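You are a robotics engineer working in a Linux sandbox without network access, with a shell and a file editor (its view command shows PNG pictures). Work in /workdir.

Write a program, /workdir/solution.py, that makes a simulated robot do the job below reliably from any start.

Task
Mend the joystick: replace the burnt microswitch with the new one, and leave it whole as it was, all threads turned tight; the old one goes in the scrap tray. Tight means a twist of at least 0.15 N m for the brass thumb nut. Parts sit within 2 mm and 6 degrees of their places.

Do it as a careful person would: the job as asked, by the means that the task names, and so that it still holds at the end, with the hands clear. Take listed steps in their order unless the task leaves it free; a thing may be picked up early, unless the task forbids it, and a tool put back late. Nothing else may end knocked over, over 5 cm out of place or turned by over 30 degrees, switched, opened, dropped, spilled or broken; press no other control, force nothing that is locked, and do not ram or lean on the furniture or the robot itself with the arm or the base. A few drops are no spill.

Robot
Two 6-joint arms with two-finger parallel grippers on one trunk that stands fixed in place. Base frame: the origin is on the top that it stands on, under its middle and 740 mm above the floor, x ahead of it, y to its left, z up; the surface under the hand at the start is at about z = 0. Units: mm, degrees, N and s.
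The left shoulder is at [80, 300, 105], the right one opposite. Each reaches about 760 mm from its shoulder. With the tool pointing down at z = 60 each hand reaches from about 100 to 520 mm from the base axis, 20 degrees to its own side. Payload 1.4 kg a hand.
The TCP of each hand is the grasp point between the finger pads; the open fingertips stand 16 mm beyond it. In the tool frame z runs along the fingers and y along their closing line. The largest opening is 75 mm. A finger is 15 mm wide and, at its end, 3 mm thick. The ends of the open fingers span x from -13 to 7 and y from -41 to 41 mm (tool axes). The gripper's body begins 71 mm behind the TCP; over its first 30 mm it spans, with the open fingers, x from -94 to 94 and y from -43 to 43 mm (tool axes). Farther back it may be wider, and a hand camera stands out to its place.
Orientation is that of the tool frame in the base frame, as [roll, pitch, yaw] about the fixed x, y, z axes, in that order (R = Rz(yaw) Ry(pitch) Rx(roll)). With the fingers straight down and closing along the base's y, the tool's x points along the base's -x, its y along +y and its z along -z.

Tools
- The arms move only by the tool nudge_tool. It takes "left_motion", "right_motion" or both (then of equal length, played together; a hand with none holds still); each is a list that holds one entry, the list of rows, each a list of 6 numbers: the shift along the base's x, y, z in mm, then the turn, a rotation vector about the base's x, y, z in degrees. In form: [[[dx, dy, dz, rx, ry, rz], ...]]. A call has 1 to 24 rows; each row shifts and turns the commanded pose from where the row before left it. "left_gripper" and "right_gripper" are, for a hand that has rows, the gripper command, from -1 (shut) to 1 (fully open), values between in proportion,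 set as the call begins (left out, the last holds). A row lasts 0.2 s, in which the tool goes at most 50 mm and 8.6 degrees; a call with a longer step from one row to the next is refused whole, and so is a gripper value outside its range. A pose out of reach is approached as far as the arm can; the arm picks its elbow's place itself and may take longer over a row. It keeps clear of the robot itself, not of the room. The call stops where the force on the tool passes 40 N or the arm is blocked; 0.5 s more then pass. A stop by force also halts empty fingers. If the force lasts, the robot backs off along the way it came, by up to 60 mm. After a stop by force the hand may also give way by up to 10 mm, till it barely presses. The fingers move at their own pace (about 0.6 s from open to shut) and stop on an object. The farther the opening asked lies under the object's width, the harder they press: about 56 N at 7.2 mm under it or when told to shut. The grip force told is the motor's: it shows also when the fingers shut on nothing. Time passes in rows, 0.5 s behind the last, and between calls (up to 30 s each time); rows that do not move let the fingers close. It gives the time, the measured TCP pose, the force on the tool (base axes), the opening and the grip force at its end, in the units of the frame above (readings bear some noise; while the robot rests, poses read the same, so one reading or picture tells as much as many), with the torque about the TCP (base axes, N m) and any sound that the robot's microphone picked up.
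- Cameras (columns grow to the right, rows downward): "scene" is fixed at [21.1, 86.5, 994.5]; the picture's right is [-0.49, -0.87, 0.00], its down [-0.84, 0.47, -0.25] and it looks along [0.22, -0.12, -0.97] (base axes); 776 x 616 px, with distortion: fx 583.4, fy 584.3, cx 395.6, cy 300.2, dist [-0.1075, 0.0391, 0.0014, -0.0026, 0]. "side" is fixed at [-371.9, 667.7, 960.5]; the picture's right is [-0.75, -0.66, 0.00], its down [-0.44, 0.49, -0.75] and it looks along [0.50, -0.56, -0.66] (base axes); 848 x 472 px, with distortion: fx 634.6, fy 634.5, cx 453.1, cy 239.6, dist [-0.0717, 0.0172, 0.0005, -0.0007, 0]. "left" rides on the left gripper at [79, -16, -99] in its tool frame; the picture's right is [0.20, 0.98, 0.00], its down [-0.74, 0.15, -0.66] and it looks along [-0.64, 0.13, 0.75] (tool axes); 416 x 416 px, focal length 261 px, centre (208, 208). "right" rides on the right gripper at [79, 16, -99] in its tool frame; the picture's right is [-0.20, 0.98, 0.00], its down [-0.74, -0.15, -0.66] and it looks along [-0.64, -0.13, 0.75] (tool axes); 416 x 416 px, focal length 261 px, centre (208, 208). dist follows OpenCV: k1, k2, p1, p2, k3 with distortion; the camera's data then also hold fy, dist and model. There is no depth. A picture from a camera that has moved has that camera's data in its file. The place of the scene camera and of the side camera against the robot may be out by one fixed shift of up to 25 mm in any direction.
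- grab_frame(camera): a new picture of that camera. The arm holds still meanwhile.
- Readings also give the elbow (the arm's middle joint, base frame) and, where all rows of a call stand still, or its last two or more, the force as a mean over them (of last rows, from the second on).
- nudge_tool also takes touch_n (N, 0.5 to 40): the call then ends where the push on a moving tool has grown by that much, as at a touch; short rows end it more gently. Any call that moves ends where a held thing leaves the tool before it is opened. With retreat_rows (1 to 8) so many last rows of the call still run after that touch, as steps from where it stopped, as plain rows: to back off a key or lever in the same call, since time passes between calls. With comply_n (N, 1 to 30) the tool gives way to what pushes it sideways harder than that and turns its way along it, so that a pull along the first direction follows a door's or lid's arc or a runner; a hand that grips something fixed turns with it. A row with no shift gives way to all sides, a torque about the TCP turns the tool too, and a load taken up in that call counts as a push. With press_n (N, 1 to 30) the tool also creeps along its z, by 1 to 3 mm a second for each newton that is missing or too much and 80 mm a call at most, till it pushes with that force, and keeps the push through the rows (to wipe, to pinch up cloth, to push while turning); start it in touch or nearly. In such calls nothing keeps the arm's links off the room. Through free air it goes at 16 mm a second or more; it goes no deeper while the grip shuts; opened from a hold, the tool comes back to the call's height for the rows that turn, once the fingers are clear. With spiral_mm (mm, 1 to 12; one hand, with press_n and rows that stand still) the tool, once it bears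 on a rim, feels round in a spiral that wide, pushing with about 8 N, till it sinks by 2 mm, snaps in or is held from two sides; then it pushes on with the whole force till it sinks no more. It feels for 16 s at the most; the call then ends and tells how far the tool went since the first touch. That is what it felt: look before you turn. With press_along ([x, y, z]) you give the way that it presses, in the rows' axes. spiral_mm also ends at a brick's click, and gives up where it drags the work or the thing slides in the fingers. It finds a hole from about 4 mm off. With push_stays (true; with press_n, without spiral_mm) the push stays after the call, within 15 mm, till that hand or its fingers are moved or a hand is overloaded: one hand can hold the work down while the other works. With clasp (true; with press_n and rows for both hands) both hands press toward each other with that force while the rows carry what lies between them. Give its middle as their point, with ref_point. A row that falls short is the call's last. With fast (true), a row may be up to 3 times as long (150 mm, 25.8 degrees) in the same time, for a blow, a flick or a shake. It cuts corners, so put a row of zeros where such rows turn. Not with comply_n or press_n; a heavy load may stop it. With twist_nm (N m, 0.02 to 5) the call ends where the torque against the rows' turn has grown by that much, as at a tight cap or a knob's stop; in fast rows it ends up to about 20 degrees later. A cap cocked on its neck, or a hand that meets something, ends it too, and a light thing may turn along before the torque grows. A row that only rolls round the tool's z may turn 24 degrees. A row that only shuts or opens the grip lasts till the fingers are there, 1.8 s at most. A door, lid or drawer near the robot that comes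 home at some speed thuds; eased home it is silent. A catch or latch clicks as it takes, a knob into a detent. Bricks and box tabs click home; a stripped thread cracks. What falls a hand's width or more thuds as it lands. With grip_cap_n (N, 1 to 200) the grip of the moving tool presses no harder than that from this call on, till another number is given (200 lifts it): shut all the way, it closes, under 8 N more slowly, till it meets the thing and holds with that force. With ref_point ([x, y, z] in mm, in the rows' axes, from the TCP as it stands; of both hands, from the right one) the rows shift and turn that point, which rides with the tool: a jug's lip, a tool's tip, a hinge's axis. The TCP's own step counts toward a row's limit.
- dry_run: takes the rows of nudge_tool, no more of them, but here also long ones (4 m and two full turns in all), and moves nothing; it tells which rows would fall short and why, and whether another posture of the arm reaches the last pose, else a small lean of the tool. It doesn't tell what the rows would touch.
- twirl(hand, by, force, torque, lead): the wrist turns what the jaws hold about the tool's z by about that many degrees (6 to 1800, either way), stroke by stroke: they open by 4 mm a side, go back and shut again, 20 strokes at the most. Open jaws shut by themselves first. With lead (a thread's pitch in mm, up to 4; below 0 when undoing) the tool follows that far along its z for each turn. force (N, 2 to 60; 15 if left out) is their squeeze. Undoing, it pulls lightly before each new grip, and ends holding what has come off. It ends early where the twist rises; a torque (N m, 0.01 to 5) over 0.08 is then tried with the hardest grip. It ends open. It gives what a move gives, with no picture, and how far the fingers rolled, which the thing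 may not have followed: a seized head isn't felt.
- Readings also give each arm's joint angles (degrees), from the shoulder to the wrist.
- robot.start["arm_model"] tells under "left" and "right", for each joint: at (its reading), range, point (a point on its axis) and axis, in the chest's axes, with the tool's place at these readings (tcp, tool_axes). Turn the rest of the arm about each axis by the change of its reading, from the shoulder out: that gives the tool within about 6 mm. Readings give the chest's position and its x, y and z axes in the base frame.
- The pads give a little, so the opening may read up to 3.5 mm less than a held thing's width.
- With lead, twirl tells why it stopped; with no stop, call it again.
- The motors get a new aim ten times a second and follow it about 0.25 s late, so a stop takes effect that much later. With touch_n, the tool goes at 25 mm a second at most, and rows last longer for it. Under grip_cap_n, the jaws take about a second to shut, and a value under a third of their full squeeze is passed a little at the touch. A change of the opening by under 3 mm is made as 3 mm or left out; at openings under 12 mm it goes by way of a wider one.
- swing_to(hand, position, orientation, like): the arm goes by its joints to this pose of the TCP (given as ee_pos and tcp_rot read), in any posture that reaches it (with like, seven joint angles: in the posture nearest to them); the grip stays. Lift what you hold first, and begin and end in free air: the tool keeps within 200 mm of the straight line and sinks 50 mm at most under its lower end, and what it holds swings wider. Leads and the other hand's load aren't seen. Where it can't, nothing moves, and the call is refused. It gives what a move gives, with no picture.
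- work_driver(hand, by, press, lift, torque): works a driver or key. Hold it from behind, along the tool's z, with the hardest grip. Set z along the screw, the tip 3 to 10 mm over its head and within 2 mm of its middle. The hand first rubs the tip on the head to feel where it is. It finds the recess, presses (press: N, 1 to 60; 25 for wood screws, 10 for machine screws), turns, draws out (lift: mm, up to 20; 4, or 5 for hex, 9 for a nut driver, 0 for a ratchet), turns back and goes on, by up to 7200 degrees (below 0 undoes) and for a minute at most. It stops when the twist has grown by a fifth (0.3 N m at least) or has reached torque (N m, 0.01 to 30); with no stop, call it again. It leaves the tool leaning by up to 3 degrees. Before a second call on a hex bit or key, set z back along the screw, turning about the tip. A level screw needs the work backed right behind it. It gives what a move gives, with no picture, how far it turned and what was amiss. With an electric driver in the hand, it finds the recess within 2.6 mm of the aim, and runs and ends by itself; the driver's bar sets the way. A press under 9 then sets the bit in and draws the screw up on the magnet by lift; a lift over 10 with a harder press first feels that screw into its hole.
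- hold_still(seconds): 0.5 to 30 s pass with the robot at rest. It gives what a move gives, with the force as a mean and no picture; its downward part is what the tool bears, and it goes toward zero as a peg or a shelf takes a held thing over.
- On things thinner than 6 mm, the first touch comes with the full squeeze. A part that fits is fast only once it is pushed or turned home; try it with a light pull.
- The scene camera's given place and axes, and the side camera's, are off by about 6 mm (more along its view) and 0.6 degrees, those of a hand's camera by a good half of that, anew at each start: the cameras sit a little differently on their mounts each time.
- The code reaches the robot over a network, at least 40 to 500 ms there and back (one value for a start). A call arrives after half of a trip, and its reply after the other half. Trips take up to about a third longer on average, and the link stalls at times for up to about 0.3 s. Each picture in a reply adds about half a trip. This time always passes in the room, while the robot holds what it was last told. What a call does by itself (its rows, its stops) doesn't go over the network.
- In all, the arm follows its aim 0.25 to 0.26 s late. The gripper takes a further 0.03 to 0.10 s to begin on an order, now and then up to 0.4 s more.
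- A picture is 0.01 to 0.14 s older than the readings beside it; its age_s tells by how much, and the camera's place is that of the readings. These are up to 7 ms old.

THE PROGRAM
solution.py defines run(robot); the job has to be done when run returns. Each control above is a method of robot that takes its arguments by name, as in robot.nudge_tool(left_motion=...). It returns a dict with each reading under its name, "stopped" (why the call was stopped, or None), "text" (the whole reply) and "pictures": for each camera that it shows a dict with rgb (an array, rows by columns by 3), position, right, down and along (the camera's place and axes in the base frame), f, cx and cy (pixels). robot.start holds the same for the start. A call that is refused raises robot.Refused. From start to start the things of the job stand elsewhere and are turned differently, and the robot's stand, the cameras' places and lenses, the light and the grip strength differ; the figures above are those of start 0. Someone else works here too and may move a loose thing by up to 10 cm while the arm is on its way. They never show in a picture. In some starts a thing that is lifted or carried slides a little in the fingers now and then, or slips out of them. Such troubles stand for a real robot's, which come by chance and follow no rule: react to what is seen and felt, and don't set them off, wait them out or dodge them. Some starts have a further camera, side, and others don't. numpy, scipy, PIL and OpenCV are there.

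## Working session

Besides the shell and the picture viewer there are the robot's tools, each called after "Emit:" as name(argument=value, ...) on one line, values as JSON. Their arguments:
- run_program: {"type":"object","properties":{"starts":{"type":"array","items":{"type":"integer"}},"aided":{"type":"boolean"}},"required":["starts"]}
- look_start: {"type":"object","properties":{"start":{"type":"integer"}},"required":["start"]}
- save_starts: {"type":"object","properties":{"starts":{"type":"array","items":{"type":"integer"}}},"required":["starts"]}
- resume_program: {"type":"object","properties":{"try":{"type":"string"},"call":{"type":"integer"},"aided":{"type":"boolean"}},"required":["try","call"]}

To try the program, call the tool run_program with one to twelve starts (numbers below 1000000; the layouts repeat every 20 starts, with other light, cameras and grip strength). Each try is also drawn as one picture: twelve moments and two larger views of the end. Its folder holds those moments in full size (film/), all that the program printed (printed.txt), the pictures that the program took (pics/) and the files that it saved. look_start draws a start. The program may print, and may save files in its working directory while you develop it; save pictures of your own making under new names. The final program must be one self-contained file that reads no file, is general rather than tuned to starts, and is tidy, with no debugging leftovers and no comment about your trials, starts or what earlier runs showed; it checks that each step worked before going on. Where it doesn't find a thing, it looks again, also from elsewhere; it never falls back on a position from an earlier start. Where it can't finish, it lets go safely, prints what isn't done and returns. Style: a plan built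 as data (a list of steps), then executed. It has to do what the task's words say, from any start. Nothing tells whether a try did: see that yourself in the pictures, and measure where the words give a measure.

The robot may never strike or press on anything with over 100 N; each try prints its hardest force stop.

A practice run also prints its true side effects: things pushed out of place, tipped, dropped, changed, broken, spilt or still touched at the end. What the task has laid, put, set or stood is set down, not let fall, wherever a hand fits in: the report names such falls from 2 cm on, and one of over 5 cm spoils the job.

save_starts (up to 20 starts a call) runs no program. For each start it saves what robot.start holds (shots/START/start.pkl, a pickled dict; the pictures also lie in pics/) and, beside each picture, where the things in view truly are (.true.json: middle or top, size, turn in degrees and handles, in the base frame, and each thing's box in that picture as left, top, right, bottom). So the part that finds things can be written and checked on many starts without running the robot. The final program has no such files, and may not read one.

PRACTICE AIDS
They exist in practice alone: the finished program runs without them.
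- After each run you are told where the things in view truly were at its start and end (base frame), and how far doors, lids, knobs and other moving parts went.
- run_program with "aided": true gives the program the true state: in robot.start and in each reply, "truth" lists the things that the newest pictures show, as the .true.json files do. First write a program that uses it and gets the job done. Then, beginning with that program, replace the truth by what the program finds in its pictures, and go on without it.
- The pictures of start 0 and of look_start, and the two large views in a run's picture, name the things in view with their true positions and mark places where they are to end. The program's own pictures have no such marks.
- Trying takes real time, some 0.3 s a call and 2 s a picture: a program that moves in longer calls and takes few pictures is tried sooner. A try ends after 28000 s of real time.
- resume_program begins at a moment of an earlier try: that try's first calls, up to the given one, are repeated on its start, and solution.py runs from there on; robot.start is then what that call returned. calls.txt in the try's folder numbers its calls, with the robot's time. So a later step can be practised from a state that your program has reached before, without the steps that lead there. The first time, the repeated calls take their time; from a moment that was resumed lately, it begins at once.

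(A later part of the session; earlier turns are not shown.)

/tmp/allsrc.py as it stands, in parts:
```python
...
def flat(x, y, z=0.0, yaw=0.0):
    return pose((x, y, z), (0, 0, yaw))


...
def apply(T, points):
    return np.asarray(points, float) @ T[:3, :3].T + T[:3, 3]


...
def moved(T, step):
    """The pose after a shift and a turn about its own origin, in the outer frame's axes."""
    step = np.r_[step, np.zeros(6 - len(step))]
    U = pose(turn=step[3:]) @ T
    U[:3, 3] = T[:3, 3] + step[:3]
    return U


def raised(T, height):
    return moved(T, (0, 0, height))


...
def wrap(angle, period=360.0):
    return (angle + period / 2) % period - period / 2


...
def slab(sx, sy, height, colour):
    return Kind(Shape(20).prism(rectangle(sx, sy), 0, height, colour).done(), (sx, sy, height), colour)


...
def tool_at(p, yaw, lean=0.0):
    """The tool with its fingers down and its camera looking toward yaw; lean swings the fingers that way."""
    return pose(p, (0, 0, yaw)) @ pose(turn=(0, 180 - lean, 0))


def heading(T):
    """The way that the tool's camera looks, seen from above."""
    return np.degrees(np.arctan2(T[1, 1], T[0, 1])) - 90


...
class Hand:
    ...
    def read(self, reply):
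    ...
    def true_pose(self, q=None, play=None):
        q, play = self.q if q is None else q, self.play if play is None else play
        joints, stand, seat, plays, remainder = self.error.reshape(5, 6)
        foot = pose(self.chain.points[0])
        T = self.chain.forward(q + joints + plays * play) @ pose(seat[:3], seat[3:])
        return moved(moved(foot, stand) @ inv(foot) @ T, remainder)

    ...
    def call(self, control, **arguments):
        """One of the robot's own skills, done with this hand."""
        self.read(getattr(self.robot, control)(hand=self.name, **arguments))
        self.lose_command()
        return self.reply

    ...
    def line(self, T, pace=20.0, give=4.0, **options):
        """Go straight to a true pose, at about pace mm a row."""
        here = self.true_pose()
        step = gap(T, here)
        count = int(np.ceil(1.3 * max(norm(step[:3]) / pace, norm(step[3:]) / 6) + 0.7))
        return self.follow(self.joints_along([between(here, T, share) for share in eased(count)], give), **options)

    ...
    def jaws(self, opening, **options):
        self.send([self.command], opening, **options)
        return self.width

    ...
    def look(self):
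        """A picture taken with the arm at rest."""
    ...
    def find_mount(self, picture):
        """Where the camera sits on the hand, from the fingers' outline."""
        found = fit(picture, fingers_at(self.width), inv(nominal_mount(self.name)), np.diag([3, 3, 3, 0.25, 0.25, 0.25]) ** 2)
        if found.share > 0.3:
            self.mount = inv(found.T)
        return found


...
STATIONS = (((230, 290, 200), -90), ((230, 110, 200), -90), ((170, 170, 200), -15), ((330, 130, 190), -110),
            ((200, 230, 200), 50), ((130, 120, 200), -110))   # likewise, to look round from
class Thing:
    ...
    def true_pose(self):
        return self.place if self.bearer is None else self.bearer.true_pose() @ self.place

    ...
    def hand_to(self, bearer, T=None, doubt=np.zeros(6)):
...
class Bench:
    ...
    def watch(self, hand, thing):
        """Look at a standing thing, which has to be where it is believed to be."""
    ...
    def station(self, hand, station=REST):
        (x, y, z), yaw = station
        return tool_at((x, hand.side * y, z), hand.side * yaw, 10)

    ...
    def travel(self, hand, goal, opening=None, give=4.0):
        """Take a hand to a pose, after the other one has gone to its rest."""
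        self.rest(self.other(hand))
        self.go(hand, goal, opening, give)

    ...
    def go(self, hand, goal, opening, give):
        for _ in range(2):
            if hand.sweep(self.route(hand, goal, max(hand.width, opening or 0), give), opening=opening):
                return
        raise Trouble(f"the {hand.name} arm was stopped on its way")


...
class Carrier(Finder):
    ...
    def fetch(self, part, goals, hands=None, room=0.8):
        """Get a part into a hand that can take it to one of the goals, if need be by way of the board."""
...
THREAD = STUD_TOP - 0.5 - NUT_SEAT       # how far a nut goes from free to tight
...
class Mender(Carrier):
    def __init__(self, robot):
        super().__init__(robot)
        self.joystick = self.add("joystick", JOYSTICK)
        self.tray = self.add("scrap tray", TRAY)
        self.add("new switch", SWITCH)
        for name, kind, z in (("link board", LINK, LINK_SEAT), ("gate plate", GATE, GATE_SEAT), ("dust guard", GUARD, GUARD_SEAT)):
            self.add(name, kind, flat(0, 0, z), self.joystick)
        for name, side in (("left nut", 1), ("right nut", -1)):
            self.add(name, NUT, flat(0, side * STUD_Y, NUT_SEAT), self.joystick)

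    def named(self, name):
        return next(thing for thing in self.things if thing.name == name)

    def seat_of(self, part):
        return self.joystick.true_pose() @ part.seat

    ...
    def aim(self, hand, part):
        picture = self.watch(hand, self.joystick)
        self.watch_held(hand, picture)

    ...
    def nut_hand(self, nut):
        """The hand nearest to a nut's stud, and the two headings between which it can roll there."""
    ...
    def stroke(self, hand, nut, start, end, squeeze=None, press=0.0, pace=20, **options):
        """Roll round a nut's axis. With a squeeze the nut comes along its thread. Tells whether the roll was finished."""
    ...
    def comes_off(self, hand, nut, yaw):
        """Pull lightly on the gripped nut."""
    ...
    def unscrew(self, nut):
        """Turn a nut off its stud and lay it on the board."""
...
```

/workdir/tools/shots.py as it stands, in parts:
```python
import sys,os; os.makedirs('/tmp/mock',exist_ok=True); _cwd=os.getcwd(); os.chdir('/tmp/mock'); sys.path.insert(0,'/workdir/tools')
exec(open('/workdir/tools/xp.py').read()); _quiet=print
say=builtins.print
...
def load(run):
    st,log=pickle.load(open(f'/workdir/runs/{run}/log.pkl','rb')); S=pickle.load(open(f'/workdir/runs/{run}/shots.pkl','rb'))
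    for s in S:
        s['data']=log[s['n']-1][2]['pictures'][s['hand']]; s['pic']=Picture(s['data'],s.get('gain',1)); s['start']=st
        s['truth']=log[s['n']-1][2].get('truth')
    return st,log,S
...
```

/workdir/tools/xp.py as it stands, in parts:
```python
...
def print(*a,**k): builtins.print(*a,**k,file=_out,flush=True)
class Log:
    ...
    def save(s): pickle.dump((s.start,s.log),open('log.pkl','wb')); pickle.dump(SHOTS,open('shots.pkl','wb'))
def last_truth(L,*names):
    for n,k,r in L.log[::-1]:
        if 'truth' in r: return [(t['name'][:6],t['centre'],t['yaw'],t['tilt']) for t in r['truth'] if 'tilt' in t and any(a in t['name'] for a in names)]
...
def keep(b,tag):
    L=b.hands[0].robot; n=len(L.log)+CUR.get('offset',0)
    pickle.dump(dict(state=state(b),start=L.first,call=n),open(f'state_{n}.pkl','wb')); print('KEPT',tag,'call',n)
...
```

View /workdir/runs/011_start2/film.png

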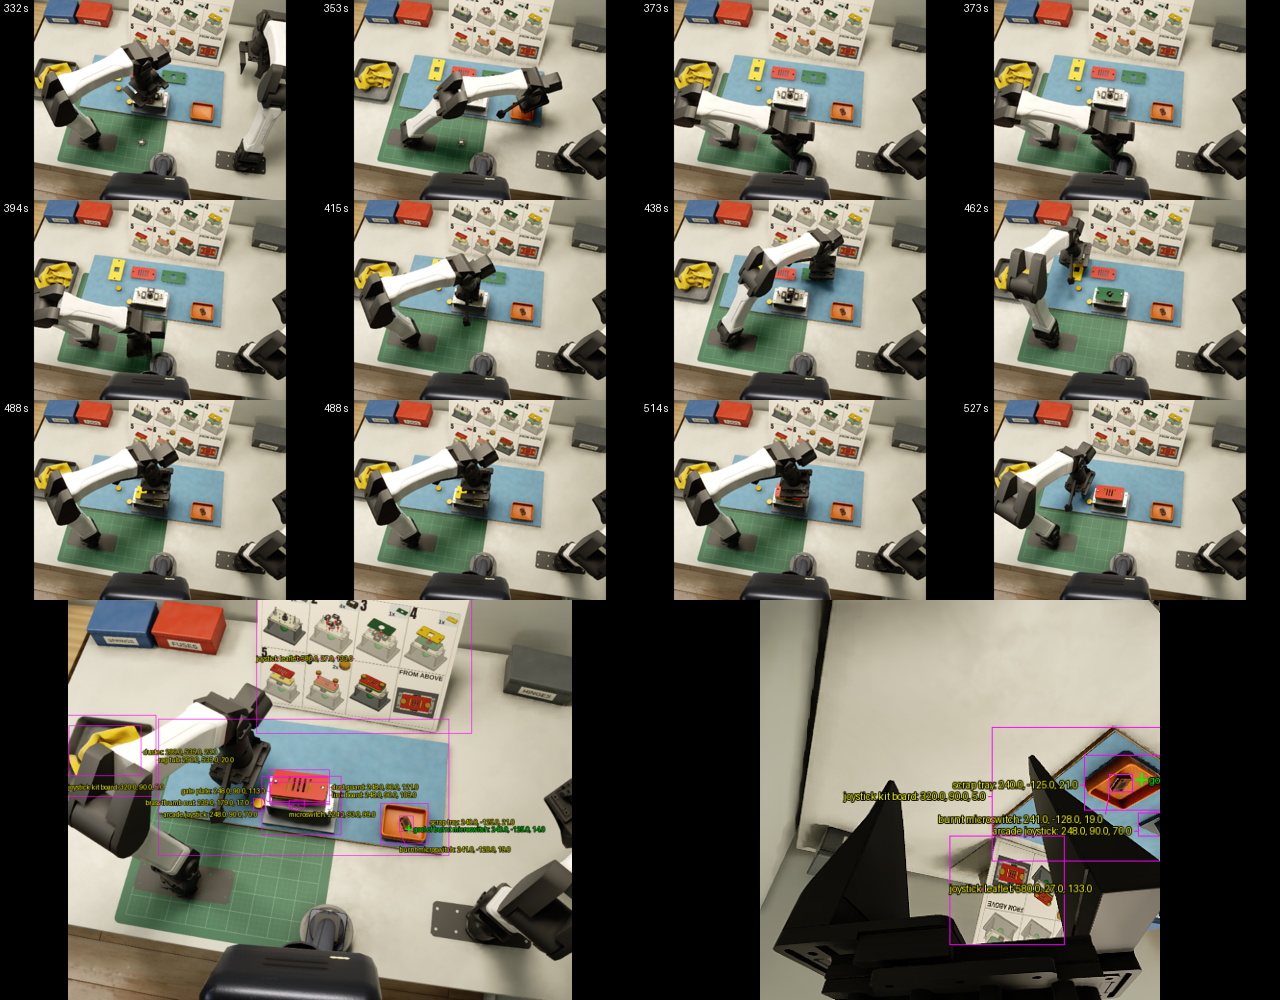

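```bash
cd /workdir
python3 - <<'EOF'
import pickle,numpy as np,cv2
for n in range(20):
    st=pickle.load(open(f'/workdir/shots/{n}/start.pkl','rb'))
    o=[]
    for h in ('left','right'):
        im=st['pictures'][h]['rgb']/255.
        hsv=cv2.cvtColor(im.astype(np.float32),cv2.COLOR_RGB2HSV)
        blue=(abs(hsv[...,0]-205)<25)&(hsv[...,1]>.15)&(hsv[...,2]>.15)
        grey=(hsv[...,1]<.3)&(hsv[...,2]>.3)
        o.append('%s blue %5d %s grey %s p98 %.2f'%(h[0],blue.sum(),np.median(hsv[blue],axis=0).round(2) if blue.sum()>500 else '-',np.median(im[grey],axis=0).round(2),np.percentile(hsv[...,2],98)))
    print(n,*o,[round(x) for x in st['left_ee_pos']])
EOF
```

```text
0 l blue 32958 [194.59   0.27   0.55] grey [0.62 0.58 0.56] p98 0.80 r blue 35859 [201.36   0.32   0.7 ] grey [0.7  0.67 0.6 ] p98 0.85 [397, 296, 115]
1 l blue 13273 [202.06   0.31   0.86] grey [0.93 0.9  0.87] p98 1.00 r blue 34480 [200.66   0.33   0.71] grey [0.68 0.66 0.62] p98 0.85 [397, 296, 116]
2 l blue 57102 [196.5    0.29   0.63] grey [0.55 0.63 0.64] p98 0.84 r blue 15025 [195.29   0.28   0.69] grey [0.64 0.64 0.6 ] p98 0.91 [398, 296, 113]
3 l blue 26365 [201.05   0.36   0.63] grey [0.67 0.66 0.61] p98 0.78 r blue 21830 [200.32   0.37   0.67] grey [0.61 0.6  0.55] p98 0.80 [398, 297, 111]
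4 l blue 57530 [202.37   0.36   0.62] grey [0.75 0.73 0.65] p98 0.89 r blue 14030 [202.22   0.38   0.54] grey [0.58 0.56 0.5 ] p98 0.76 [399, 296, 114]
5 l blue 58447 [200.73   0.33   0.61] grey [0.69 0.65 0.61] p98 0.84 r blue 12787 [203.08   0.35   0.57] grey [0.54 0.51 0.46] p98 0.73 [396, 295, 115]
6 l blue 54213 [202.37   0.35   0.67] grey [0.75 0.73 0.69] p98 0.89 r blue 13550 [202.62   0.35   0.68] grey [0.63 0.61 0.56] p98 0.85 [396, 296, 115]
7 l blue 32697 [203.86   0.48   0.69] grey [0.62 0.67 0.65] p98 0.78 r blue 36001 [201.82   0.39   0.63] grey [0.56 0.55 0.5 ] p98 0.71 [397, 296, 115]
8 l blue 21674 [200.36   0.35   0.62] grey [0.67 0.66 0.6 ] p98 0.82 r blue 42434 [198.89   0.39   0.73] grey [0.65 0.67 0.6 ] p98 0.82 [398, 296, 105]
9 l blue 33370 [205.48   0.43   0.68] grey [0.65 0.66 0.64] p98 0.78 r blue 35270 [205.59   0.41   0.64] grey [0.55 0.55 0.52] p98 0.75 [397, 296, 116]
10 l blue 33447 [200.36   0.33   0.72] grey [0.78 0.75 0.75] p98 0.97 r blue 38168 [202.29   0.38   0.75] grey [0.67 0.66 0.63] p98 0.82 [397, 295, 112]
11 l blue 55320 [204.76   0.36   0.65] grey [0.77 0.71 0.65] p98 0.96 r blue 14111 [204.     0.41   0.59] grey [0.56 0.56 0.51] p98 0.78 [396, 296, 116]
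12 l blue 42644 [201.     0.33   0.69] grey [0.73 0.69 0.64] p98 0.89 r blue  8593 [203.39   0.41   0.56] grey [0.51 0.51 0.47] p98 0.68 [396, 296, 115]
13 l blue 11559 [206.77   0.42   0.59] grey [0.65 0.64 0.62] p98 0.74 r blue 59693 [204.49   0.41   0.56] grey [0.65 0.63 0.59] p98 0.73 [395, 296, 115]
14 l blue 57837 [193.95   0.26   0.59] grey [0.51 0.62 0.6 ] p98 0.93 r blue 14282 [192.63   0.28   0.54] grey [0.56 0.53 0.48] p98 0.80 [396, 296, 115]
15 l blue 61598 [204.23   0.37   0.57] grey [0.7  0.66 0.6 ] p98 0.80 r blue 15367 [204.55   0.31   0.54] grey [0.59 0.52 0.48] p98 0.81 [398, 296, 105]
16 l blue 36829 [201.51   0.32   0.67] grey [0.69 0.65 0.59] p98 0.84 r blue 37547 [201.54   0.34   0.57] grey [0.55 0.51 0.46] p98 0.67 [397, 296, 110]
17 l blue 31805 [201.43   0.34   0.8 ] grey [0.82 0.8  0.75] p98 1.00 r blue 35704 [199.25   0.31   0.64] grey [0.62 0.58 0.52] p98 0.77 [395, 296, 115]
18 l blue 32297 [207.12   0.39   0.73] grey [0.69 0.66 0.64] p98 0.86 r blue 34034 [204.18   0.38   0.69] grey [0.6  0.58 0.53] p98 0.79 [395, 296, 122]
19 l blue 21601 [204.66   0.4    0.69] grey [0.78 0.76 0.72] p98 0.91 r blue 48241 [203.23   0.37   0.69] grey [0.67 0.64 0.58] p98 0.87 [396, 296, 115]
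```

```bash
cd /workdir && cat >> tools/xp.py <<'EOF'
def place_from_truth(b,n):
    tr=list({(t['name'],t['centre'][2]<50):t for f in glob.glob(f'/workdir/shots/{n%20}/pics/*.true.json') for t in json.load(open(f))['things'] if 'centre' in t}.values())
    c=[t['centre'] for t in tr if t['name']=='dust guard'][0]
    b.joystick.hand_to(None,flat(c[0],c[1],10),(1,1,.1,.1,.1,.5)); b.board.kind=slab(260,600,10,'blue'); b.board.shape=b.board.kind.shape; b.board.hand_to(None,flat(c[0]+72,c[1])); b.beyond.hand_to(None,b.board.place@flat(248,0))
    for t in tr:
        if t['name']=='scrap tray': b.tray.hand_to(None,flat(*t['centre'][:2],10,t['yaw']),(2,2,.1,.1,.1,1))
        if t['name']=='microswitch' and t['centre'][2]<50: b.named('new switch').hand_to(None,flat(*t['centre'][:2],t['centre'][2]-5,t['yaw']),(3,3,.1,.1,.1,2))
    if b.tray.lost: b.tray.hand_to(None,flat(c[0]-8,c[1]-215,10),(2,2,.1,.1,.1,1))
def start_number(): return int(os.getcwd().split('start')[-1])
EOF
cat > solution.py <<'EOF'
exec(open('/workdir/tools/xp.py').read())
def run(robot):
    L=Log(robot)
    try: job(L)
    except Exception: print(traceback.format_exc())
    finally: L.save()
def tr(L,h):
    h.look(); print('      truth',last_truth(L,'brass','arcade'))
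def job(L):
    n=start_number(); b=CUR['b']=Mender(L)
    for h in b.hands:
        pic=h.look(); print('mount',h.find_mount(pic).share)
        b.go(h,b.station(h,STATIONS[0]),None,35); h.look()
    place_from_truth(b,n)
    for h in b.hands:
        for st in STATIONS[1:]:
            try: b.travel(h,b.station(h,st),give=35); h.look()
            except Trouble as e: print('station',st,e)
    nut=b.named('left nut' if b.joystick.place[1,3]>-30 else 'right nut')
    b.unscrew(nut); keep(b,'off')
    hand,low,high=b.nut_hand(nut); print(hand.name,low,high)
    b.fetch(nut, lambda: [(0, raised(b.seat_of(nut), THREAD) @ flat(0, 0, 0, yaw)) for yaw in range(0, 360, 30)], [hand])
    off=np.array([(0,0,0),(0,1.5,0),(2.5,0,0),(0,0,0)][n//4%4])
    def tool(height):
        T = tool_at((0, 0, 0), high)
        return moved(T, raised(b.seat_of(nut), THREAD + height)[:3, 3] - apply(T, nut.place[:3, 3])+off)
    b.travel(hand, tool(12), give=8)
    b.aim(hand, nut); print(nut.place[:3,3],last_truth(L,'brass','arcade'))
    hand.line(tool(3),2.5); b.aim(hand,nut); print(last_truth(L,'brass','arcade'))
    for d in (0,-2,-4):
        hand.line(tool(d),2,free=False); tr(L,hand)
    nut.hand_to(b.joystick, raised(b.seat_of(nut), THREAD))
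    for count in range(8):
        b.stroke(hand, nut, high, low, 3, press=2 if count<2 else 0); tr(L,hand)
        if count==1: print('off?',b.comes_off(hand,nut,low))
        b.stroke(hand, nut, low, high); 
        if count%3==0: b.watch(hand,b.joystick)
    keep(b,'run down')
    v=n%4
    if v==0:
        for count in range(3):
            for a in np.arange(high,low+29,-30):
                b.stroke(hand,nut,a,a-30,3,pace=8); tr(L,hand)
            b.stroke(hand, nut, a-30, high)
            b.watch(hand,b.joystick)
    elif v==1:
        for count in range(4):
            ok=b.stroke(hand,nut,high,low,7,pace=8,twist_nm=0.2); tr(L,hand)
            here=low+wrap(heading(hand.true_pose())-low-100)+100
            b.stroke(hand, nut, here, high)
            b.watch(hand,b.joystick)
    else:
        b.stroke(hand,nut,high,high-40)
        for count in range(3):
            r=hand.call('twirl',by=720 if count==0 else 120,force=15,torque=(0.18 if v==2 else 0.3)+0.1*(count==2),lead=1.0); print(r['text'][-400:].replace('\n',' | ')); tr(L,hand)
    hand.jaws(40); hand.line(raised(hand.true_pose(),20),give=12); tr(L,hand)
EOF
```

```text
(no output)
```

Emit:
run_program(starts=[0,1,2,3,5,6,8,9,12,13,16,19], aided=true)

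```text
start 0: the program ran to its end; ended at 328 s after 175 calls; force stops 0; side effects: none; picture: runs/012_start0/film.png
truly, at the start (base frame, mm): microswitch middle [195.0, 153.0, 15.0], turned 58.0 degrees; link board middle [248.0, -10.0, 101.0], turned -90.0 degrees; gate plate middle [248.0, -10.0, 109.0], turned -90.0 degrees; dust guard middle [248.0, -10.0, 118.0], turned -90.0 degrees; brass thumb nut middle [248.0, 35.0, 128.0], turned -90.0 degrees; brass thumb nut middle [248.0, -55.0, 128.0], turned -90.0 degrees; burnt microswitch middle [222.0, -10.0, 93.0], turned 90.0 degrees; scrap tray top [240.0, -225.0, 14.0], turned -90.0 degrees; duster middle [299.0, 435.0, 23.0], its own corners [[287.0, 523.0, 25.0], [280.0, 437.0, 5.0], [260.0, 379.0, 10.0], [378.0, 436.0, 6.0]], 19% lying open; scrap tray middle [240.0, -225.0, 21.0], turned -90.0 degrees; rag tub middle [290.0, 435.0, 20.0], turned -90.0 degrees; joystick leaflet middle [581.0, -85.0, 133.0], turned -87.0 degrees; fuses case middle [667.0, 342.0, 32.0], turned -92.0 degrees; joystick kit board middle [320.0, -10.0, 5.0], turned -90.0 degrees; arcade joystick middle [248.0, -10.0, 70.0], turned -90.0 degrees; springs case middle [660.0, 510.0, 32.0], turned -87.0 degrees
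truly, at the end (base frame, mm): microswitch middle [195.0, 153.0, 15.0], turned 57.0 degrees; link board middle [248.0, -10.0, 101.0], turned -90.0 degrees; gate plate middle [248.0, -10.0, 109.0], turned -90.0 degrees; dust guard middle [248.0, -10.0, 118.0], turned -90.0 degrees; brass thumb nut middle [248.0, 35.0, 128.0], turned -91.0 degrees; brass thumb nut middle [248.0, -55.0, 128.0], turned -90.0 degrees; burnt microswitch middle [222.0, -10.0, 93.0], turned 90.0 degrees; scrap tray top [240.0, -225.0, 14.0], turned -90.0 degrees; arcade joystick middle [248.0, -10.0, 70.0], turned -90.0 degrees; joystick kit board middle [320.0, -10.0, 5.0], turned -90.0 degrees; scrap tray middle [240.0, -225.0, 21.0], turned -90.0 degrees; joystick leaflet middle [581.0, -85.0, 133.0], turned -87.0 degrees; duster middle [299.0, 435.0, 23.0], its own corners [[287.0, 523.0, 25.0], [280.0, 437.0, 5.0], [260.0, 379.0, 10.0], [378.0, 436.0, 6.0]], 19% lying open; rag tub middle [290.0, 435.0, 20.0], turned -90.0 degrees

start 1: the program ran to its end; ended at 291 s after 143 calls; force stops 0; side effects: none; picture: runs/012_start1/film.png
truly, at the start (base frame, mm): microswitch middle [83.0, 51.0, 5.0], turned 141.0 degrees; microswitch middle [198.0, -34.0, 93.0], turned 0.0 degrees; link board middle [198.0, -60.0, 101.0], turned -90.0 degrees; gate plate middle [198.0, -60.0, 109.0], turned -90.0 degrees; dust guard middle [198.0, -60.0, 118.0], turned -90.0 degrees; brass thumb nut middle [198.0, -15.0, 128.0], turned -90.0 degrees; brass thumb nut middle [198.0, -105.0, 128.0], turned -90.0 degrees; burnt microswitch middle [172.0, -60.0, 93.0], turned 90.0 degrees; scrap tray top [188.0, -186.0, 14.0], turned 4.0 degrees; duster middle [249.0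, 385.0, 23.0], its own corners [[237.0, 473.0, 25.0], [230.0, 387.0, 5.0], [210.0, 329.0, 10.0], [328.0, 386.0, 6.0]], 19% lying open; rag tub middle [240.0, 385.0, 20.0], turned -90.0 degrees; fuses case middle [617.0, 292.0, 32.0], turned -92.0 degrees; scrap tray middle [188.0, -186.0, 21.0], turned 4.0 degrees; joystick leaflet middle [564.0, -85.0, 133.0], turned -90.0 degrees; springs case middle [610.0, 460.0, 32.0], turned -87.0 degrees; joystick kit board middle [270.0, -60.0, 5.0], turned -90.0 degrees
truly, at the end (base frame, mm): microswitch middle [83.0, 51.0, 5.0], turned 141.0 degrees; microswitch middle [224.0, -60.0, 93.0], turned -90.0 degrees; microswitch middle [198.0, -35.0, 93.0], turned 0.0 degrees; link board middle [198.0, -60.0, 101.0], turned -90.0 degrees; gate plate middle [198.0, -60.0, 109.0], turned -90.0 degrees; dust guard middle [198.0, -60.0, 118.0], turned -90.0 degrees; brass thumb nut middle [198.0, -15.0, 128.0], turned -90.0 degrees; brass thumb nut middle [198.0, -105.0, 128.0], turned 157.0 degrees; burnt microswitch middle [172.0, -60.0, 93.0], turned 90.0 degrees; scrap tray top [188.0, -186.0, 14.0], turned 4.0 degrees; arcade joystick middle [198.0, -60.0, 70.0], turned -90.0 degrees; scrap tray middle [188.0, -186.0, 21.0], turned 4.0 degrees; duster middle [249.0, 385.0, 23.0], its own corners [[237.0, 473.0, 25.0], [230.0, 387.0, 5.0], [210.0, 329.0, 10.0], [328.0, 386.0, 6.0]], 19% lying open; joystick kit board middle [270.0, -60.0, 5.0], turned -90.0 degrees; rag tub middle [240.0, 385.0, 20.0], turned -90.0 degrees; joystick leaflet middle [564.0, -85.0, 133.0], turned -90.0 degrees

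start 2: the program ran to its end; ended at 346 s after 133 calls; force stops 0; side effects: none; picture: runs/012_start2/film.png
truly, at the start (base frame, mm): microswitch middle [83.0, 101.0, 5.0], turned -78.0 degrees; link board middle [248.0, 90.0, 101.0], turned -90.0 degrees; gate plate middle [248.0, 90.0, 109.0], turned -90.0 degrees; dust guard middle [248.0, 90.0, 118.0], turned -90.0 degrees; brass thumb nut middle [248.0, 135.0, 128.0], turned -90.0 degrees; brass thumb nut middle [248.0, 45.0, 128.0], turned -90.0 degrees; burnt microswitch middle [222.0, 90.0, 93.0], turned 90.0 degrees; scrap tray top [240.0, -125.0, 14.0], turned -90.0 degrees; joystick kit board middle [320.0, 90.0, 5.0], turned -90.0 degrees; scrap tray middle [240.0, -125.0, 21.0], turned -90.0 degrees; arcade joystick middle [248.0, 90.0, 70.0], turned -90.0 degrees; duster middle [299.0, 535.0, 23.0], its own corners [[287.0, 623.0, 25.0], [280.0, 537.0, 5.0], [260.0, 479.0, 10.0], [378.0, 536.0, 6.0]], 19% lying open; rag tub middle [290.0, 535.0, 20.0], turned -90.0 degrees; hinges case middle [657.0, -415.0, 32.0], turned -95.0 degrees; fuses case middle [667.0, 442.0, 32.0], turned -92.0 degrees; joystick leaflet middle [580.0, 27.0, 133.0], turned -92.0 degrees
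truly, at the end (base frame, mm): microswitch middle [83.0, 101.0, 5.0], turned -78.0 degrees; microswitch middle [274.0, 90.0, 93.0], turned -90.0 degrees; link board middle [248.0, 90.0, 101.0], turned -90.0 degrees; gate plate middle [248.0, 90.0, 109.0], turned -90.0 degrees; dust guard middle [248.0, 90.0, 118.0], turned -90.0 degrees; brass thumb nut middle [248.0, 135.0, 128.0], turned -70.0 degrees; brass thumb nut middle [248.0, 45.0, 128.0], turned -90.0 degrees; burnt microswitch middle [222.0, 90.0, 93.0], turned 90.0 degrees; scrap tray top [240.0, -125.0, 14.0], turned -90.0 degrees; arcade joystick middle [248.0, 90.0, 70.0], turned -90.0 degrees; joystick kit board middle [320.0, 90.0, 5.0], turned -90.0 degrees; scrap tray middle [240.0, -125.0, 21.0], turned -90.0 degrees; joystick leaflet middle [580.0, 27.0, 133.0], turned -92.0 degrees; duster middle [299.0, 535.0, 23.0], its own corners [[287.0, 623.0, 25.0], [280.0, 537.0, 5.0], [260.0, 479.0, 10.0], [378.0, 536.0, 6.0]], 19% lying open; rag tub middle [290.0, 535.0, 20.0], turned -90.0 degrees

start 3: the program ran to its end; ended at 386 s after 134 calls; force stops 0; side effects: none; picture: runs/012_start3/film.png
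truly, at the start (base frame, mm): microswitch middle [93.0, 33.0, 5.0], turned 76.0 degrees; microswitch middle [198.0, 16.0, 93.0], turned 0.0 degrees; link board middle [198.0, -10.0, 101.0], turned -90.0 degrees; gate plate middle [198.0, -10.0, 109.0], turned -90.0 degrees; dust guard middle [198.0, -10.0, 118.0], turned -90.0 degrees; brass thumb nut middle [198.0, 35.0, 128.0], turned -90.0 degrees; brass thumb nut middle [198.0, -55.0, 128.0], turned -90.0 degrees; burnt microswitch middle [172.0, -10.0, 93.0], turned 90.0 degrees; scrap tray top [200.0, -151.0, 14.0], turned -71.0 degrees; duster middle [249.0, 435.0, 23.0], its own corners [[237.0, 523.0, 25.0], [230.0, 437.0, 5.0], [210.0, 379.0, 10.0], [328.0, 436.0, 6.0]], 19% lying open; rag tub middle [240.0, 435.0, 20.0], turned -90.0 degrees; fuses case middle [617.0, 342.0, 32.0], turned -92.0 degrees; joystick leaflet middle [530.0, -87.0, 133.0], turned -87.0 degrees; scrap tray middle [200.0, -151.0, 21.0], turned -71.0 degrees; springs case middle [610.0, 510.0, 32.0], turned -87.0 degrees; hinges case middle [607.0, -515.0, 32.0], turned -95.0 degrees
truly, at the end (base frame, mm): microswitch middle [93.0, 33.0, 5.0], turned 76.0 degrees; microswitch middle [198.0, -35.0, 93.0], turned 180.0 degrees; microswitch middle [224.0, -10.0, 93.0], turned -90.0 degrees; microswitch middle [198.0, 16.0, 93.0], turned 0.0 degrees; link board middle [198.0, -9.0, 101.0], turned -90.0 degrees; gate plate middle [198.0, -9.0, 109.0], turned -90.0 degrees; dust guard middle [198.0, -9.0, 118.0], turned -90.0 degrees; brass thumb nut middle [198.0, 36.0, 128.0], turned -133.0 degrees; brass thumb nut middle [198.0, -54.0, 128.0], turned -90.0 degrees; burnt microswitch middle [172.0, -9.0, 93.0], turned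 90.0 degrees; scrap tray top [200.0, -151.0, 14.0], turned -71.0 degrees; arcade joystick middle [198.0, -9.0, 70.0], turned -90.0 degrees; joystick kit board middle [270.0, -10.0, 5.0], turned -90.0 degrees; scrap tray middle [200.0, -151.0, 21.0], turned -71.0 degrees; joystick leaflet middle [530.0, -87.0, 133.0], turned -87.0 degrees; duster middle [249.0, 435.0, 23.0], its own corners [[237.0, 523.0, 25.0], [230.0, 437.0, 5.0], [210.0, 379.0, 10.0], [328.0, 436.0, 6.0]], 19% lying open

start 5: the program ran to its end; ended at 317 s after 149 calls; force stops 0; side effects: none; picture: runs/012_start5/film.png
truly, at the start (base frame, mm): microswitch middle [250.0, 203.0, 15.0], turned -46.0 degrees; microswitch middle [274.0, 90.0, 93.0], turned -90.0 degrees; microswitch middle [248.0, 116.0, 93.0], turned 0.0 degrees; link board middle [248.0, 90.0, 101.0], turned -90.0 degrees; gate plate middle [248.0, 90.0, 109.0], turned -90.0 degrees; dust guard middle [248.0, 90.0, 118.0], turned -90.0 degrees; brass thumb nut middle [248.0, 135.0, 128.0], turned -90.0 degrees; brass thumb nut middle [248.0, 45.0, 128.0], turned -90.0 degrees; burnt microswitch middle [222.0, 90.0, 93.0], turned 90.0 degrees; scrap tray top [240.0, -125.0, 14.0], turned -90.0 degrees; joystick kit board middle [320.0, 90.0, 5.0], turned -90.0 degrees; scrap tray middle [240.0, -125.0, 21.0], turned -90.0 degrees; arcade joystick middle [248.0, 90.0, 70.0], turned -90.0 degrees; duster middle [299.0, 535.0, 23.0], its own corners [[287.0, 623.0, 25.0], [280.0, 537.0, 5.0], [260.0, 479.0, 10.0], [378.0, 536.0, 6.0]], 19% lying open; rag tub middle [290.0, 535.0, 20.0], turned -90.0 degrees; hinges case middle [657.0, -415.0, 32.0], turned -95.0 degrees
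truly, at the end (base frame, mm): microswitch middle [274.0, 90.0, 93.0], turned -90.0 degrees; microswitch middle [248.0, 116.0, 93.0], turned 0.0 degrees; link board middle [248.0, 90.0, 101.0], turned -90.0 degrees; gate plate middle [248.0, 90.0, 109.0], turned -90.0 degrees; dust guard middle [248.0, 90.0, 118.0], turned -90.0 degrees; brass thumb nut middle [248.0, 135.0, 128.0], turned 170.0 degrees; brass thumb nut middle [248.0, 45.0, 128.0], turned -90.0 degrees; burnt microswitch middle [222.0, 90.0, 93.0], turned 90.0 degrees; scrap tray top [240.0, -125.0, 14.0], turned -90.0 degrees; arcade joystick middle [248.0, 90.0, 70.0], turned -90.0 degrees; joystick kit board middle [320.0, 90.0, 5.0], turned -90.0 degrees; scrap tray middle [240.0, -125.0, 21.0], turned -90.0 degrees; joystick leaflet middle [605.0, 73.0, 133.0], turned -86.0 degrees; duster middle [299.0, 535.0, 23.0], its own corners [[287.0, 623.0, 25.0], [280.0, 537.0, 5.0], [260.0, 479.0, 10.0], [378.0, 536.0, 6.0]], 19% lying open; rag tub middle [290.0, 535.0, 20.0], turned -90.0 degrees

start 6: the program ran to its end; ended at 382 s after 136 calls; force stops 0; side effects: none; picture: runs/012_start6/film.png
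truly, at the start (base frame, mm): microswitch middle [137.0, 99.0, 5.0], turned -165.0 degrees; microswitch middle [248.0, 116.0, 93.0], turned 0.0 degrees; link board middle [248.0, 90.0, 101.0], turned -90.0 degrees; gate plate middle [248.0, 90.0, 109.0], turned -90.0 degrees; dust guard middle [248.0, 90.0, 118.0], turned -90.0 degrees; brass thumb nut middle [248.0, 135.0, 128.0], turned -90.0 degrees; brass thumb nut middle [248.0, 45.0, 128.0], turned -90.0 degrees; burnt microswitch middle [222.0, 90.0, 93.0], turned 90.0 degrees; scrap tray top [240.0, -125.0, 14.0], turned -90.0 degrees; joystick kit board middle [320.0, 90.0, 5.0], turned -90.0 degrees; scrap tray middle [240.0, -125.0, 21.0], turned -90.0 degrees; arcade joystick middle [248.0, 90.0, 70.0], turned -90.0 degrees; duster middle [299.0, 535.0, 23.0], its own corners [[287.0, 623.0, 25.0], [280.0, 537.0, 5.0], [260.0, 479.0, 10.0], [378.0, 536.0, 6.0]], 19% lying open; rag tub middle [290.0, 535.0, 20.0], turned -90.0 degrees; hinges case middle [657.0, -415.0, 32.0], turned -95.0 degrees; fuses case middle [667.0, 442.0, 32.0], turned -92.0 degrees
truly, at the end (base frame, mm): microswitch middle [137.0, 99.0, 5.0], turned -165.0 degrees; microswitch middle [274.0, 90.0, 93.0], turned -90.0 degrees; link board middle [248.0, 90.0, 101.0], turned -90.0 degrees; gate plate middle [248.0, 90.0, 109.0], turned -90.0 degrees; dust guard middle [248.0, 90.0, 118.0], turned -90.0 degrees; brass thumb nut middle [248.0, 135.0, 128.0], turned 171.0 degrees; brass thumb nut middle [248.0, 45.0, 128.0], turned -90.0 degrees; burnt microswitch middle [223.0, 90.0, 93.0], turned 90.0 degrees; scrap tray top [240.0, -125.0, 14.0], turned -90.0 degrees; arcade joystick middle [248.0, 90.0, 70.0], turned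 -90.0 degrees; joystick kit board middle [320.0, 90.0, 5.0], turned -90.0 degrees; scrap tray middle [240.0, -125.0, 21.0], turned -90.0 degrees; joystick leaflet middle [586.0, 22.0, 133.0], turned -96.0 degrees; duster middle [299.0, 535.0, 23.0], its own corners [[287.0, 623.0, 25.0], [280.0, 537.0, 5.0], [260.0, 479.0, 10.0], [378.0, 536.0, 6.0]], 19% lying open; rag tub middle [290.0, 535.0, 20.0], turned -90.0 degrees

start 8: the program ran to its end; ended at 163 s after 73 calls; force stops 0; side effects: none; picture: runs/012_start8/film.png
truly, at the start (base frame, mm): microswitch middle [111.0, 51.0, 5.0], turned -58.0 degrees; microswitch middle [248.0, -34.0, 93.0], turned 0.0 degrees; link board middle [248.0, -60.0, 101.0], turned -90.0 degrees; gate plate middle [248.0, -60.0, 109.0], turned -90.0 degrees; dust guard middle [248.0, -60.0, 118.0], turned -90.0 degrees; brass thumb nut middle [248.0, -15.0, 128.0], turned -90.0 degrees; brass thumb nut middle [248.0, -105.0, 128.0], turned -90.0 degrees; burnt microswitch middle [222.0, -60.0, 93.0], turned 90.0 degrees; scrap tray top [240.0, -275.0, 14.0], turned -90.0 degrees; duster middle [299.0, 385.0, 23.0], its own corners [[287.0, 473.0, 25.0], [280.0, 387.0, 5.0], [260.0, 329.0, 10.0], [378.0, 386.0, 6.0]], 19% lying open; rag tub middle [290.0, 385.0, 20.0], turned -90.0 degrees; scrap tray middle [240.0, -275.0, 21.0], turned -90.0 degrees; joystick kit board middle [320.0, -60.0, 5.0], turned -90.0 degrees; fuses case middle [667.0, 292.0, 32.0], turned -92.0 degrees; arcade joystick middle [248.0, -60.0, 70.0], turned -90.0 degrees; joystick leaflet middle [587.0, -50.0, 133.0], turned -88.0 degrees
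truly, at the end (base frame, mm): microswitch middle [111.0, 51.0, 5.0], turned -58.0 degrees; microswitch middle [274.0, -60.0, 93.0], turned -90.0 degrees; microswitch middle [247.0, -34.0, 93.0], turned 0.0 degrees; link board middle [248.0, -60.0, 101.0], turned -90.0 degrees; gate plate middle [248.0, -60.0, 109.0], turned -90.0 degrees; dust guard middle [248.0, -60.0, 118.0], turned -90.0 degrees; brass thumb nut middle [248.0, -15.0, 128.0], turned -90.0 degrees; brass thumb nut middle [336.0, -65.0, 17.0], turned 55.0 degrees; burnt microswitch middle [222.0, -60.0, 93.0], turned 90.0 degrees; scrap tray top [240.0, -275.0, 14.0], turned -90.0 degrees; joystick kit board middle [320.0, -60.0, 5.0], turned -90.0 degrees; arcade joystick middle [248.0, -60.0, 70.0], turned -90.0 degrees; duster middle [299.0, 385.0, 23.0], its own corners [[287.0, 473.0, 25.0], [280.0, 387.0, 5.0], [260.0, 329.0, 10.0], [378.0, 386.0, 6.0]], 19% lying open; rag tub middle [290.0, 385.0, 20.0], turned -90.0 degrees; scrap tray middle [240.0, -275.0, 21.0], turned -90.0 degrees; joystick leaflet middle [587.0, -50.0, 133.0], turned -88.0 degrees

start 9: the program ran to its end; ended at 290 s after 143 calls; force stops 0; side effects: none; picture: runs/012_start9/film.png
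truly, at the start (base frame, mm): microswitch middle [173.0, 158.0, 5.0], turned 97.0 degrees; link board middle [248.0, -10.0, 101.0], turned -90.0 degrees; gate plate middle [248.0, -10.0, 109.0], turned -90.0 degrees; dust guard middle [248.0, -10.0, 118.0], turned -90.0 degrees; brass thumb nut middle [248.0, 35.0, 128.0], turned -90.0 degrees; brass thumb nut middle [248.0, -55.0, 128.0], turned -90.0 degrees; burnt microswitch middle [222.0, -10.0, 93.0], turned 90.0 degrees; scrap tray top [240.0, -225.0, 14.0], turned -90.0 degrees; duster middle [299.0, 435.0, 23.0], its own corners [[287.0, 523.0, 25.0], [280.0, 437.0, 5.0], [260.0, 379.0, 10.0], [378.0, 436.0, 6.0]], 19% lying open; scrap tray middle [240.0, -225.0, 21.0], turned -90.0 degrees; rag tub middle [290.0, 435.0, 20.0], turned -90.0 degrees; fuses case middle [667.0, 342.0, 32.0], turned -92.0 degrees; joystick kit board middle [320.0, -10.0, 5.0], turned -90.0 degrees; arcade joystick middle [248.0, -10.0, 70.0], turned -90.0 degrees; springs case middle [660.0, 510.0, 32.0], turned -87.0 degrees; joystick leaflet middle [615.0, 16.0, 133.0], turned -91.0 degrees
truly, at the end (base frame, mm): microswitch middle [173.0, 158.0, 5.0], turned 97.0 degrees; link board middle [248.0, -10.0, 101.0], turned -90.0 degrees; gate plate middle [248.0, -10.0, 109.0], turned -90.0 degrees; dust guard middle [248.0, -10.0, 118.0], turned -90.0 degrees; brass thumb nut middle [248.0, 35.0, 128.0], turned -103.0 degrees; brass thumb nut middle [249.0, -55.0, 128.0], turned -90.0 degrees; burnt microswitch middle [222.0, -10.0, 93.0], turned 90.0 degrees; scrap tray top [240.0, -225.0, 14.0], turned -90.0 degrees; arcade joystick middle [248.0, -10.0, 70.0], turned -90.0 degrees; joystick kit board middle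 [320.0, -10.0, 5.0], turned -90.0 degrees; scrap tray middle [240.0, -225.0, 21.0], turned -90.0 degrees; joystick leaflet middle [615.0, 16.0, 133.0], turned -91.0 degrees; duster middle [299.0, 435.0, 23.0], its own corners [[287.0, 523.0, 25.0], [280.0, 437.0, 5.0], [260.0, 379.0, 10.0], [378.0, 436.0, 6.0]], 19% lying open; rag tub middle [290.0, 435.0, 20.0], turned -90.0 degrees

start 12: the program ran to its end; ended at 319 s after 170 calls; force stops 0; side effects: none; picture: runs/012_start12/film.png
truly, at the start (base frame, mm): microswitch middle [75.0, 133.0, 5.0], turned 110.0 degrees; microswitch middle [198.0, 116.0, 93.0], turned 0.0 degrees; link board middle [198.0, 90.0, 101.0], turned -90.0 degrees; gate plate middle [198.0, 90.0, 109.0], turned -90.0 degrees; dust guard middle [198.0, 90.0, 118.0], turned -90.0 degrees; brass thumb nut middle [198.0, 135.0, 128.0], turned -90.0 degrees; brass thumb nut middle [198.0, 45.0, 128.0], turned -90.0 degrees; burnt microswitch middle [172.0, 90.0, 93.0], turned 90.0 degrees; scrap tray top [190.0, -125.0, 14.0], turned -90.0 degrees; hinges case middle [607.0, -415.0, 32.0], turned -95.0 degrees; joystick kit board middle [270.0, 90.0, 5.0], turned -90.0 degrees; fuses case middle [617.0, 442.0, 32.0], turned -92.0 degrees; joystick leaflet middle [565.0, 65.0, 133.0], turned -89.0 degrees; scrap tray middle [190.0, -125.0, 21.0], turned -90.0 degrees; arcade joystick middle [198.0, 90.0, 70.0], turned -90.0 degrees; duster middle [249.0, 535.0, 23.0], its own corners [[237.0, 623.0, 25.0], [230.0, 537.0, 5.0], [210.0, 479.0, 10.0], [328.0, 536.0, 6.0]], 19% lying open
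truly, at the end (base frame, mm): microswitch middle [75.0, 133.0, 5.0], turned 110.0 degrees; microswitch middle [197.0, 116.0, 93.0], turned 0.0 degrees; link board middle [198.0, 90.0, 101.0], turned -90.0 degrees; gate plate middle [198.0, 90.0, 109.0], turned -90.0 degrees; dust guard middle [198.0, 90.0, 118.0], turned -90.0 degrees; brass thumb nut middle [198.0, 135.0, 128.0], turned -45.0 degrees; brass thumb nut middle [198.0, 45.0, 128.0], turned -90.0 degrees; burnt microswitch middle [172.0, 90.0, 93.0], turned 90.0 degrees; scrap tray top [190.0, -125.0, 14.0], turned -90.0 degrees; arcade joystick middle [198.0, 90.0, 70.0], turned -90.0 degrees; joystick kit board middle [270.0, 90.0, 5.0], turned -90.0 degrees; scrap tray middle [190.0, -125.0, 21.0], turned -90.0 degrees; joystick leaflet middle [565.0, 65.0, 133.0], turned -89.0 degrees; duster middle [249.0, 535.0, 23.0], its own corners [[237.0, 623.0, 25.0], [230.0, 537.0, 5.0], [210.0, 479.0, 10.0], [328.0, 536.0, 6.0]], 19% lying open; hinges case middle [607.0, -415.0, 32.0], turned -95.0 degrees; rag tub middle [240.0, 535.0, 20.0], turned -90.0 degrees

start 13: the program ran to its end; ended at 298 s after 140 calls; force stops 0; side effects: none; picture: runs/012_start13/film.png
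truly, at the start (base frame, mm): microswitch middle [115.0, -152.0, 5.0], turned -144.0 degrees; link board middle [248.0, -110.0, 101.0], turned -90.0 degrees; gate plate middle [248.0, -110.0, 109.0], turned -90.0 degrees; dust guard middle [248.0, -110.0, 118.0], turned -90.0 degrees; brass thumb nut middle [248.0, -65.0, 128.0], turned -90.0 degrees; brass thumb nut middle [248.0, -155.0, 128.0], turned -90.0 degrees; burnt microswitch middle [222.0, -110.0, 93.0], turned 90.0 degrees; scrap tray top [240.0, -325.0, 14.0], turned -90.0 degrees; duster middle [299.0, 335.0, 23.0], its own corners [[287.0, 423.0, 25.0], [280.0, 337.0, 5.0], [260.0, 279.0, 10.0], [378.0, 336.0, 6.0]], 19% lying open; rag tub middle [290.0, 335.0, 20.0], turned -90.0 degrees; scrap tray middle [240.0, -325.0, 21.0], turned -90.0 degrees; joystick kit board middle [320.0, -110.0, 5.0], turned -90.0 degrees; arcade joystick middle [248.0, -110.0, 70.0], turned -90.0 degrees; joystick leaflet middle [597.0, -92.0, 133.0], turned -96.0 degrees; fuses case middle [667.0, 242.0, 32.0], turned -92.0 degrees; springs case middle [660.0, 410.0, 32.0], turned -87.0 degrees
truly, at the end (base frame, mm): microswitch middle [115.0, -152.0, 5.0], turned -144.0 degrees; microswitch middle [274.0, -110.0, 93.0], turned -90.0 degrees; link board middle [248.0, -110.0, 101.0], turned -90.0 degrees; gate plate middle [248.0, -110.0, 109.0], turned -90.0 degrees; dust guard middle [248.0, -110.0, 118.0], turned -90.0 degrees; brass thumb nut middle [248.0, -65.0, 128.0], turned -90.0 degrees; brass thumb nut middle [248.0, -155.0, 128.0], turned 154.0 degrees; burnt microswitch middle [222.0, -110.0, 93.0], turned 90.0 degrees; scrap tray top [240.0, -325.0, 14.0], turned -90.0 degrees; arcade joystick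 middle [248.0, -110.0, 70.0], turned -90.0 degrees; joystick kit board middle [320.0, -110.0, 5.0], turned -90.0 degrees; duster middle [299.0, 335.0, 23.0], its own corners [[287.0, 423.0, 25.0], [280.0, 337.0, 5.0], [260.0, 279.0, 10.0], [378.0, 336.0, 6.0]], 19% lying open; scrap tray middle [240.0, -325.0, 21.0], turned -90.0 degrees; rag tub middle [290.0, 335.0, 20.0], turned -90.0 degrees; joystick leaflet middle [597.0, -92.0, 133.0], turned -96.0 degrees

start 16: the program ran to its end; ended at 235 s after 102 calls; force stops 0; side effects: none; picture: runs/012_start16/film.png
truly, at the start (base frame, mm): microswitch middle [309.0, 191.0, 15.0], turned -108.0 degrees; microswitch middle [274.0, -10.0, 93.0], turned -90.0 degrees; link board middle [248.0, -10.0, 101.0], turned -90.0 degrees; gate plate middle [248.0, -10.0, 109.0], turned -90.0 degrees; dust guard middle [248.0, -10.0, 118.0], turned -90.0 degrees; brass thumb nut middle [248.0, 35.0, 128.0], turned -90.0 degrees; brass thumb nut middle [248.0, -55.0, 128.0], turned -90.0 degrees; burnt microswitch middle [222.0, -10.0, 93.0], turned 90.0 degrees; scrap tray top [240.0, -225.0, 14.0], turned -90.0 degrees; duster middle [299.0, 435.0, 23.0], its own corners [[287.0, 523.0, 25.0], [280.0, 437.0, 5.0], [260.0, 379.0, 10.0], [378.0, 436.0, 6.0]], 19% lying open; scrap tray middle [240.0, -225.0, 21.0], turned -90.0 degrees; rag tub middle [290.0, 435.0, 20.0], turned -90.0 degrees; fuses case middle [667.0, 342.0, 32.0], turned -92.0 degrees; joystick kit board middle [320.0, -10.0, 5.0], turned -90.0 degrees; joystick leaflet middle [583.0, -30.0, 133.0], turned -87.0 degrees; arcade joystick middle [248.0, -10.0, 70.0], turned -90.0 degrees
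truly, at the end (base frame, mm): microswitch middle [309.0, 191.0, 15.0], turned -108.0 degrees; microswitch middle [274.0, -10.0, 93.0], turned -90.0 degrees; link board middle [248.0, -10.0, 101.0], turned -90.0 degrees; gate plate middle [248.0, -10.0, 109.0], turned -90.0 degrees; dust guard middle [248.0, -10.0, 118.0], turned -90.0 degrees; brass thumb nut middle [265.0, 14.0, 128.0], turned -78.0 degrees; brass thumb nut middle [248.0, -55.0, 128.0], turned -90.0 degrees; burnt microswitch middle [222.0, -10.0, 93.0], turned 90.0 degrees; scrap tray top [240.0, -225.0, 14.0], turned -90.0 degrees; arcade joystick middle [248.0, -10.0, 70.0], turned -90.0 degrees; joystick kit board middle [320.0, -10.0, 5.0], turned -90.0 degrees; scrap tray middle [240.0, -225.0, 21.0], turned -90.0 degrees; joystick leaflet middle [583.0, -30.0, 133.0], turned -87.0 degrees; duster middle [299.0, 435.0, 23.0], its own corners [[287.0, 523.0, 25.0], [280.0, 437.0, 5.0], [260.0, 379.0, 10.0], [378.0, 436.0, 6.0]], 19% lying open; rag tub middle [290.0, 435.0, 20.0], turned -90.0 degrees

start 19: the program ran to its end; ended at 201 s after 85 calls; force stops 0; side effects: none; picture: runs/012_start19/film.png
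truly, at the start (base frame, mm): microswitch middle [266.0, 129.0, 15.0], turned 174.0 degrees; link board middle [248.0, -60.0, 101.0], turned -90.0 degrees; gate plate middle [248.0, -60.0, 109.0], turned -90.0 degrees; dust guard middle [248.0, -60.0, 118.0], turned -90.0 degrees; brass thumb nut middle [248.0, -15.0, 128.0], turned -90.0 degrees; brass thumb nut middle [248.0, -105.0, 128.0], turned -90.0 degrees; burnt microswitch middle [222.0, -60.0, 93.0], turned 90.0 degrees; scrap tray top [240.0, -275.0, 14.0], turned -90.0 degrees; duster middle [299.0, 385.0, 23.0], its own corners [[287.0, 473.0, 25.0], [280.0, 387.0, 5.0], [260.0, 329.0, 10.0], [378.0, 386.0, 6.0]], 19% lying open; rag tub middle [290.0, 385.0, 20.0], turned -90.0 degrees; scrap tray middle [240.0, -275.0, 21.0], turned -90.0 degrees; joystick leaflet middle [601.0, -136.0, 133.0], turned -94.0 degrees; joystick kit board middle [320.0, -60.0, 5.0], turned -90.0 degrees; fuses case middle [667.0, 292.0, 32.0], turned -92.0 degrees; arcade joystick middle [248.0, -60.0, 70.0], turned -90.0 degrees; springs case middle [660.0, 460.0, 32.0], turned -87.0 degrees
truly, at the end (base frame, mm): microswitch middle [266.0, 129.0, 15.0], turned 174.0 degrees; microswitch middle [274.0, -60.0, 93.0], turned -90.0 degrees; link board middle [248.0, -60.0, 101.0], turned -90.0 degrees; gate plate middle [248.0, -60.0, 109.0], turned -90.0 degrees; dust guard middle [248.0, -60.0, 118.0], turned -90.0 degrees; brass thumb nut middle [248.0, -15.0, 128.0], turned -90.0 degrees; brass thumb nut middle [348.0, -61.0, 17.0], turned 52.0 degrees; burnt microswitch middle [222.0, -60.0, 93.0], turned 90.0 degrees; scrap tray top [240.0, -275.0, 14.0], turned -90.0 degrees; joystick kit board middle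 [320.0, -60.0, 5.0], turned -90.0 degrees; arcade joystick middle [248.0, -60.0, 70.0], turned -90.0 degrees; duster middle [299.0, 385.0, 23.0], its own corners [[287.0, 473.0, 25.0], [280.0, 387.0, 5.0], [260.0, 329.0, 10.0], [378.0, 386.0, 6.0]], 19% lying open; rag tub middle [290.0, 385.0, 20.0], turned -90.0 degrees; joystick leaflet middle [601.0, -136.0, 133.0], turned -94.0 degrees; scrap tray middle [240.0, -275.0, 21.0], turned -90.0 degrees
```

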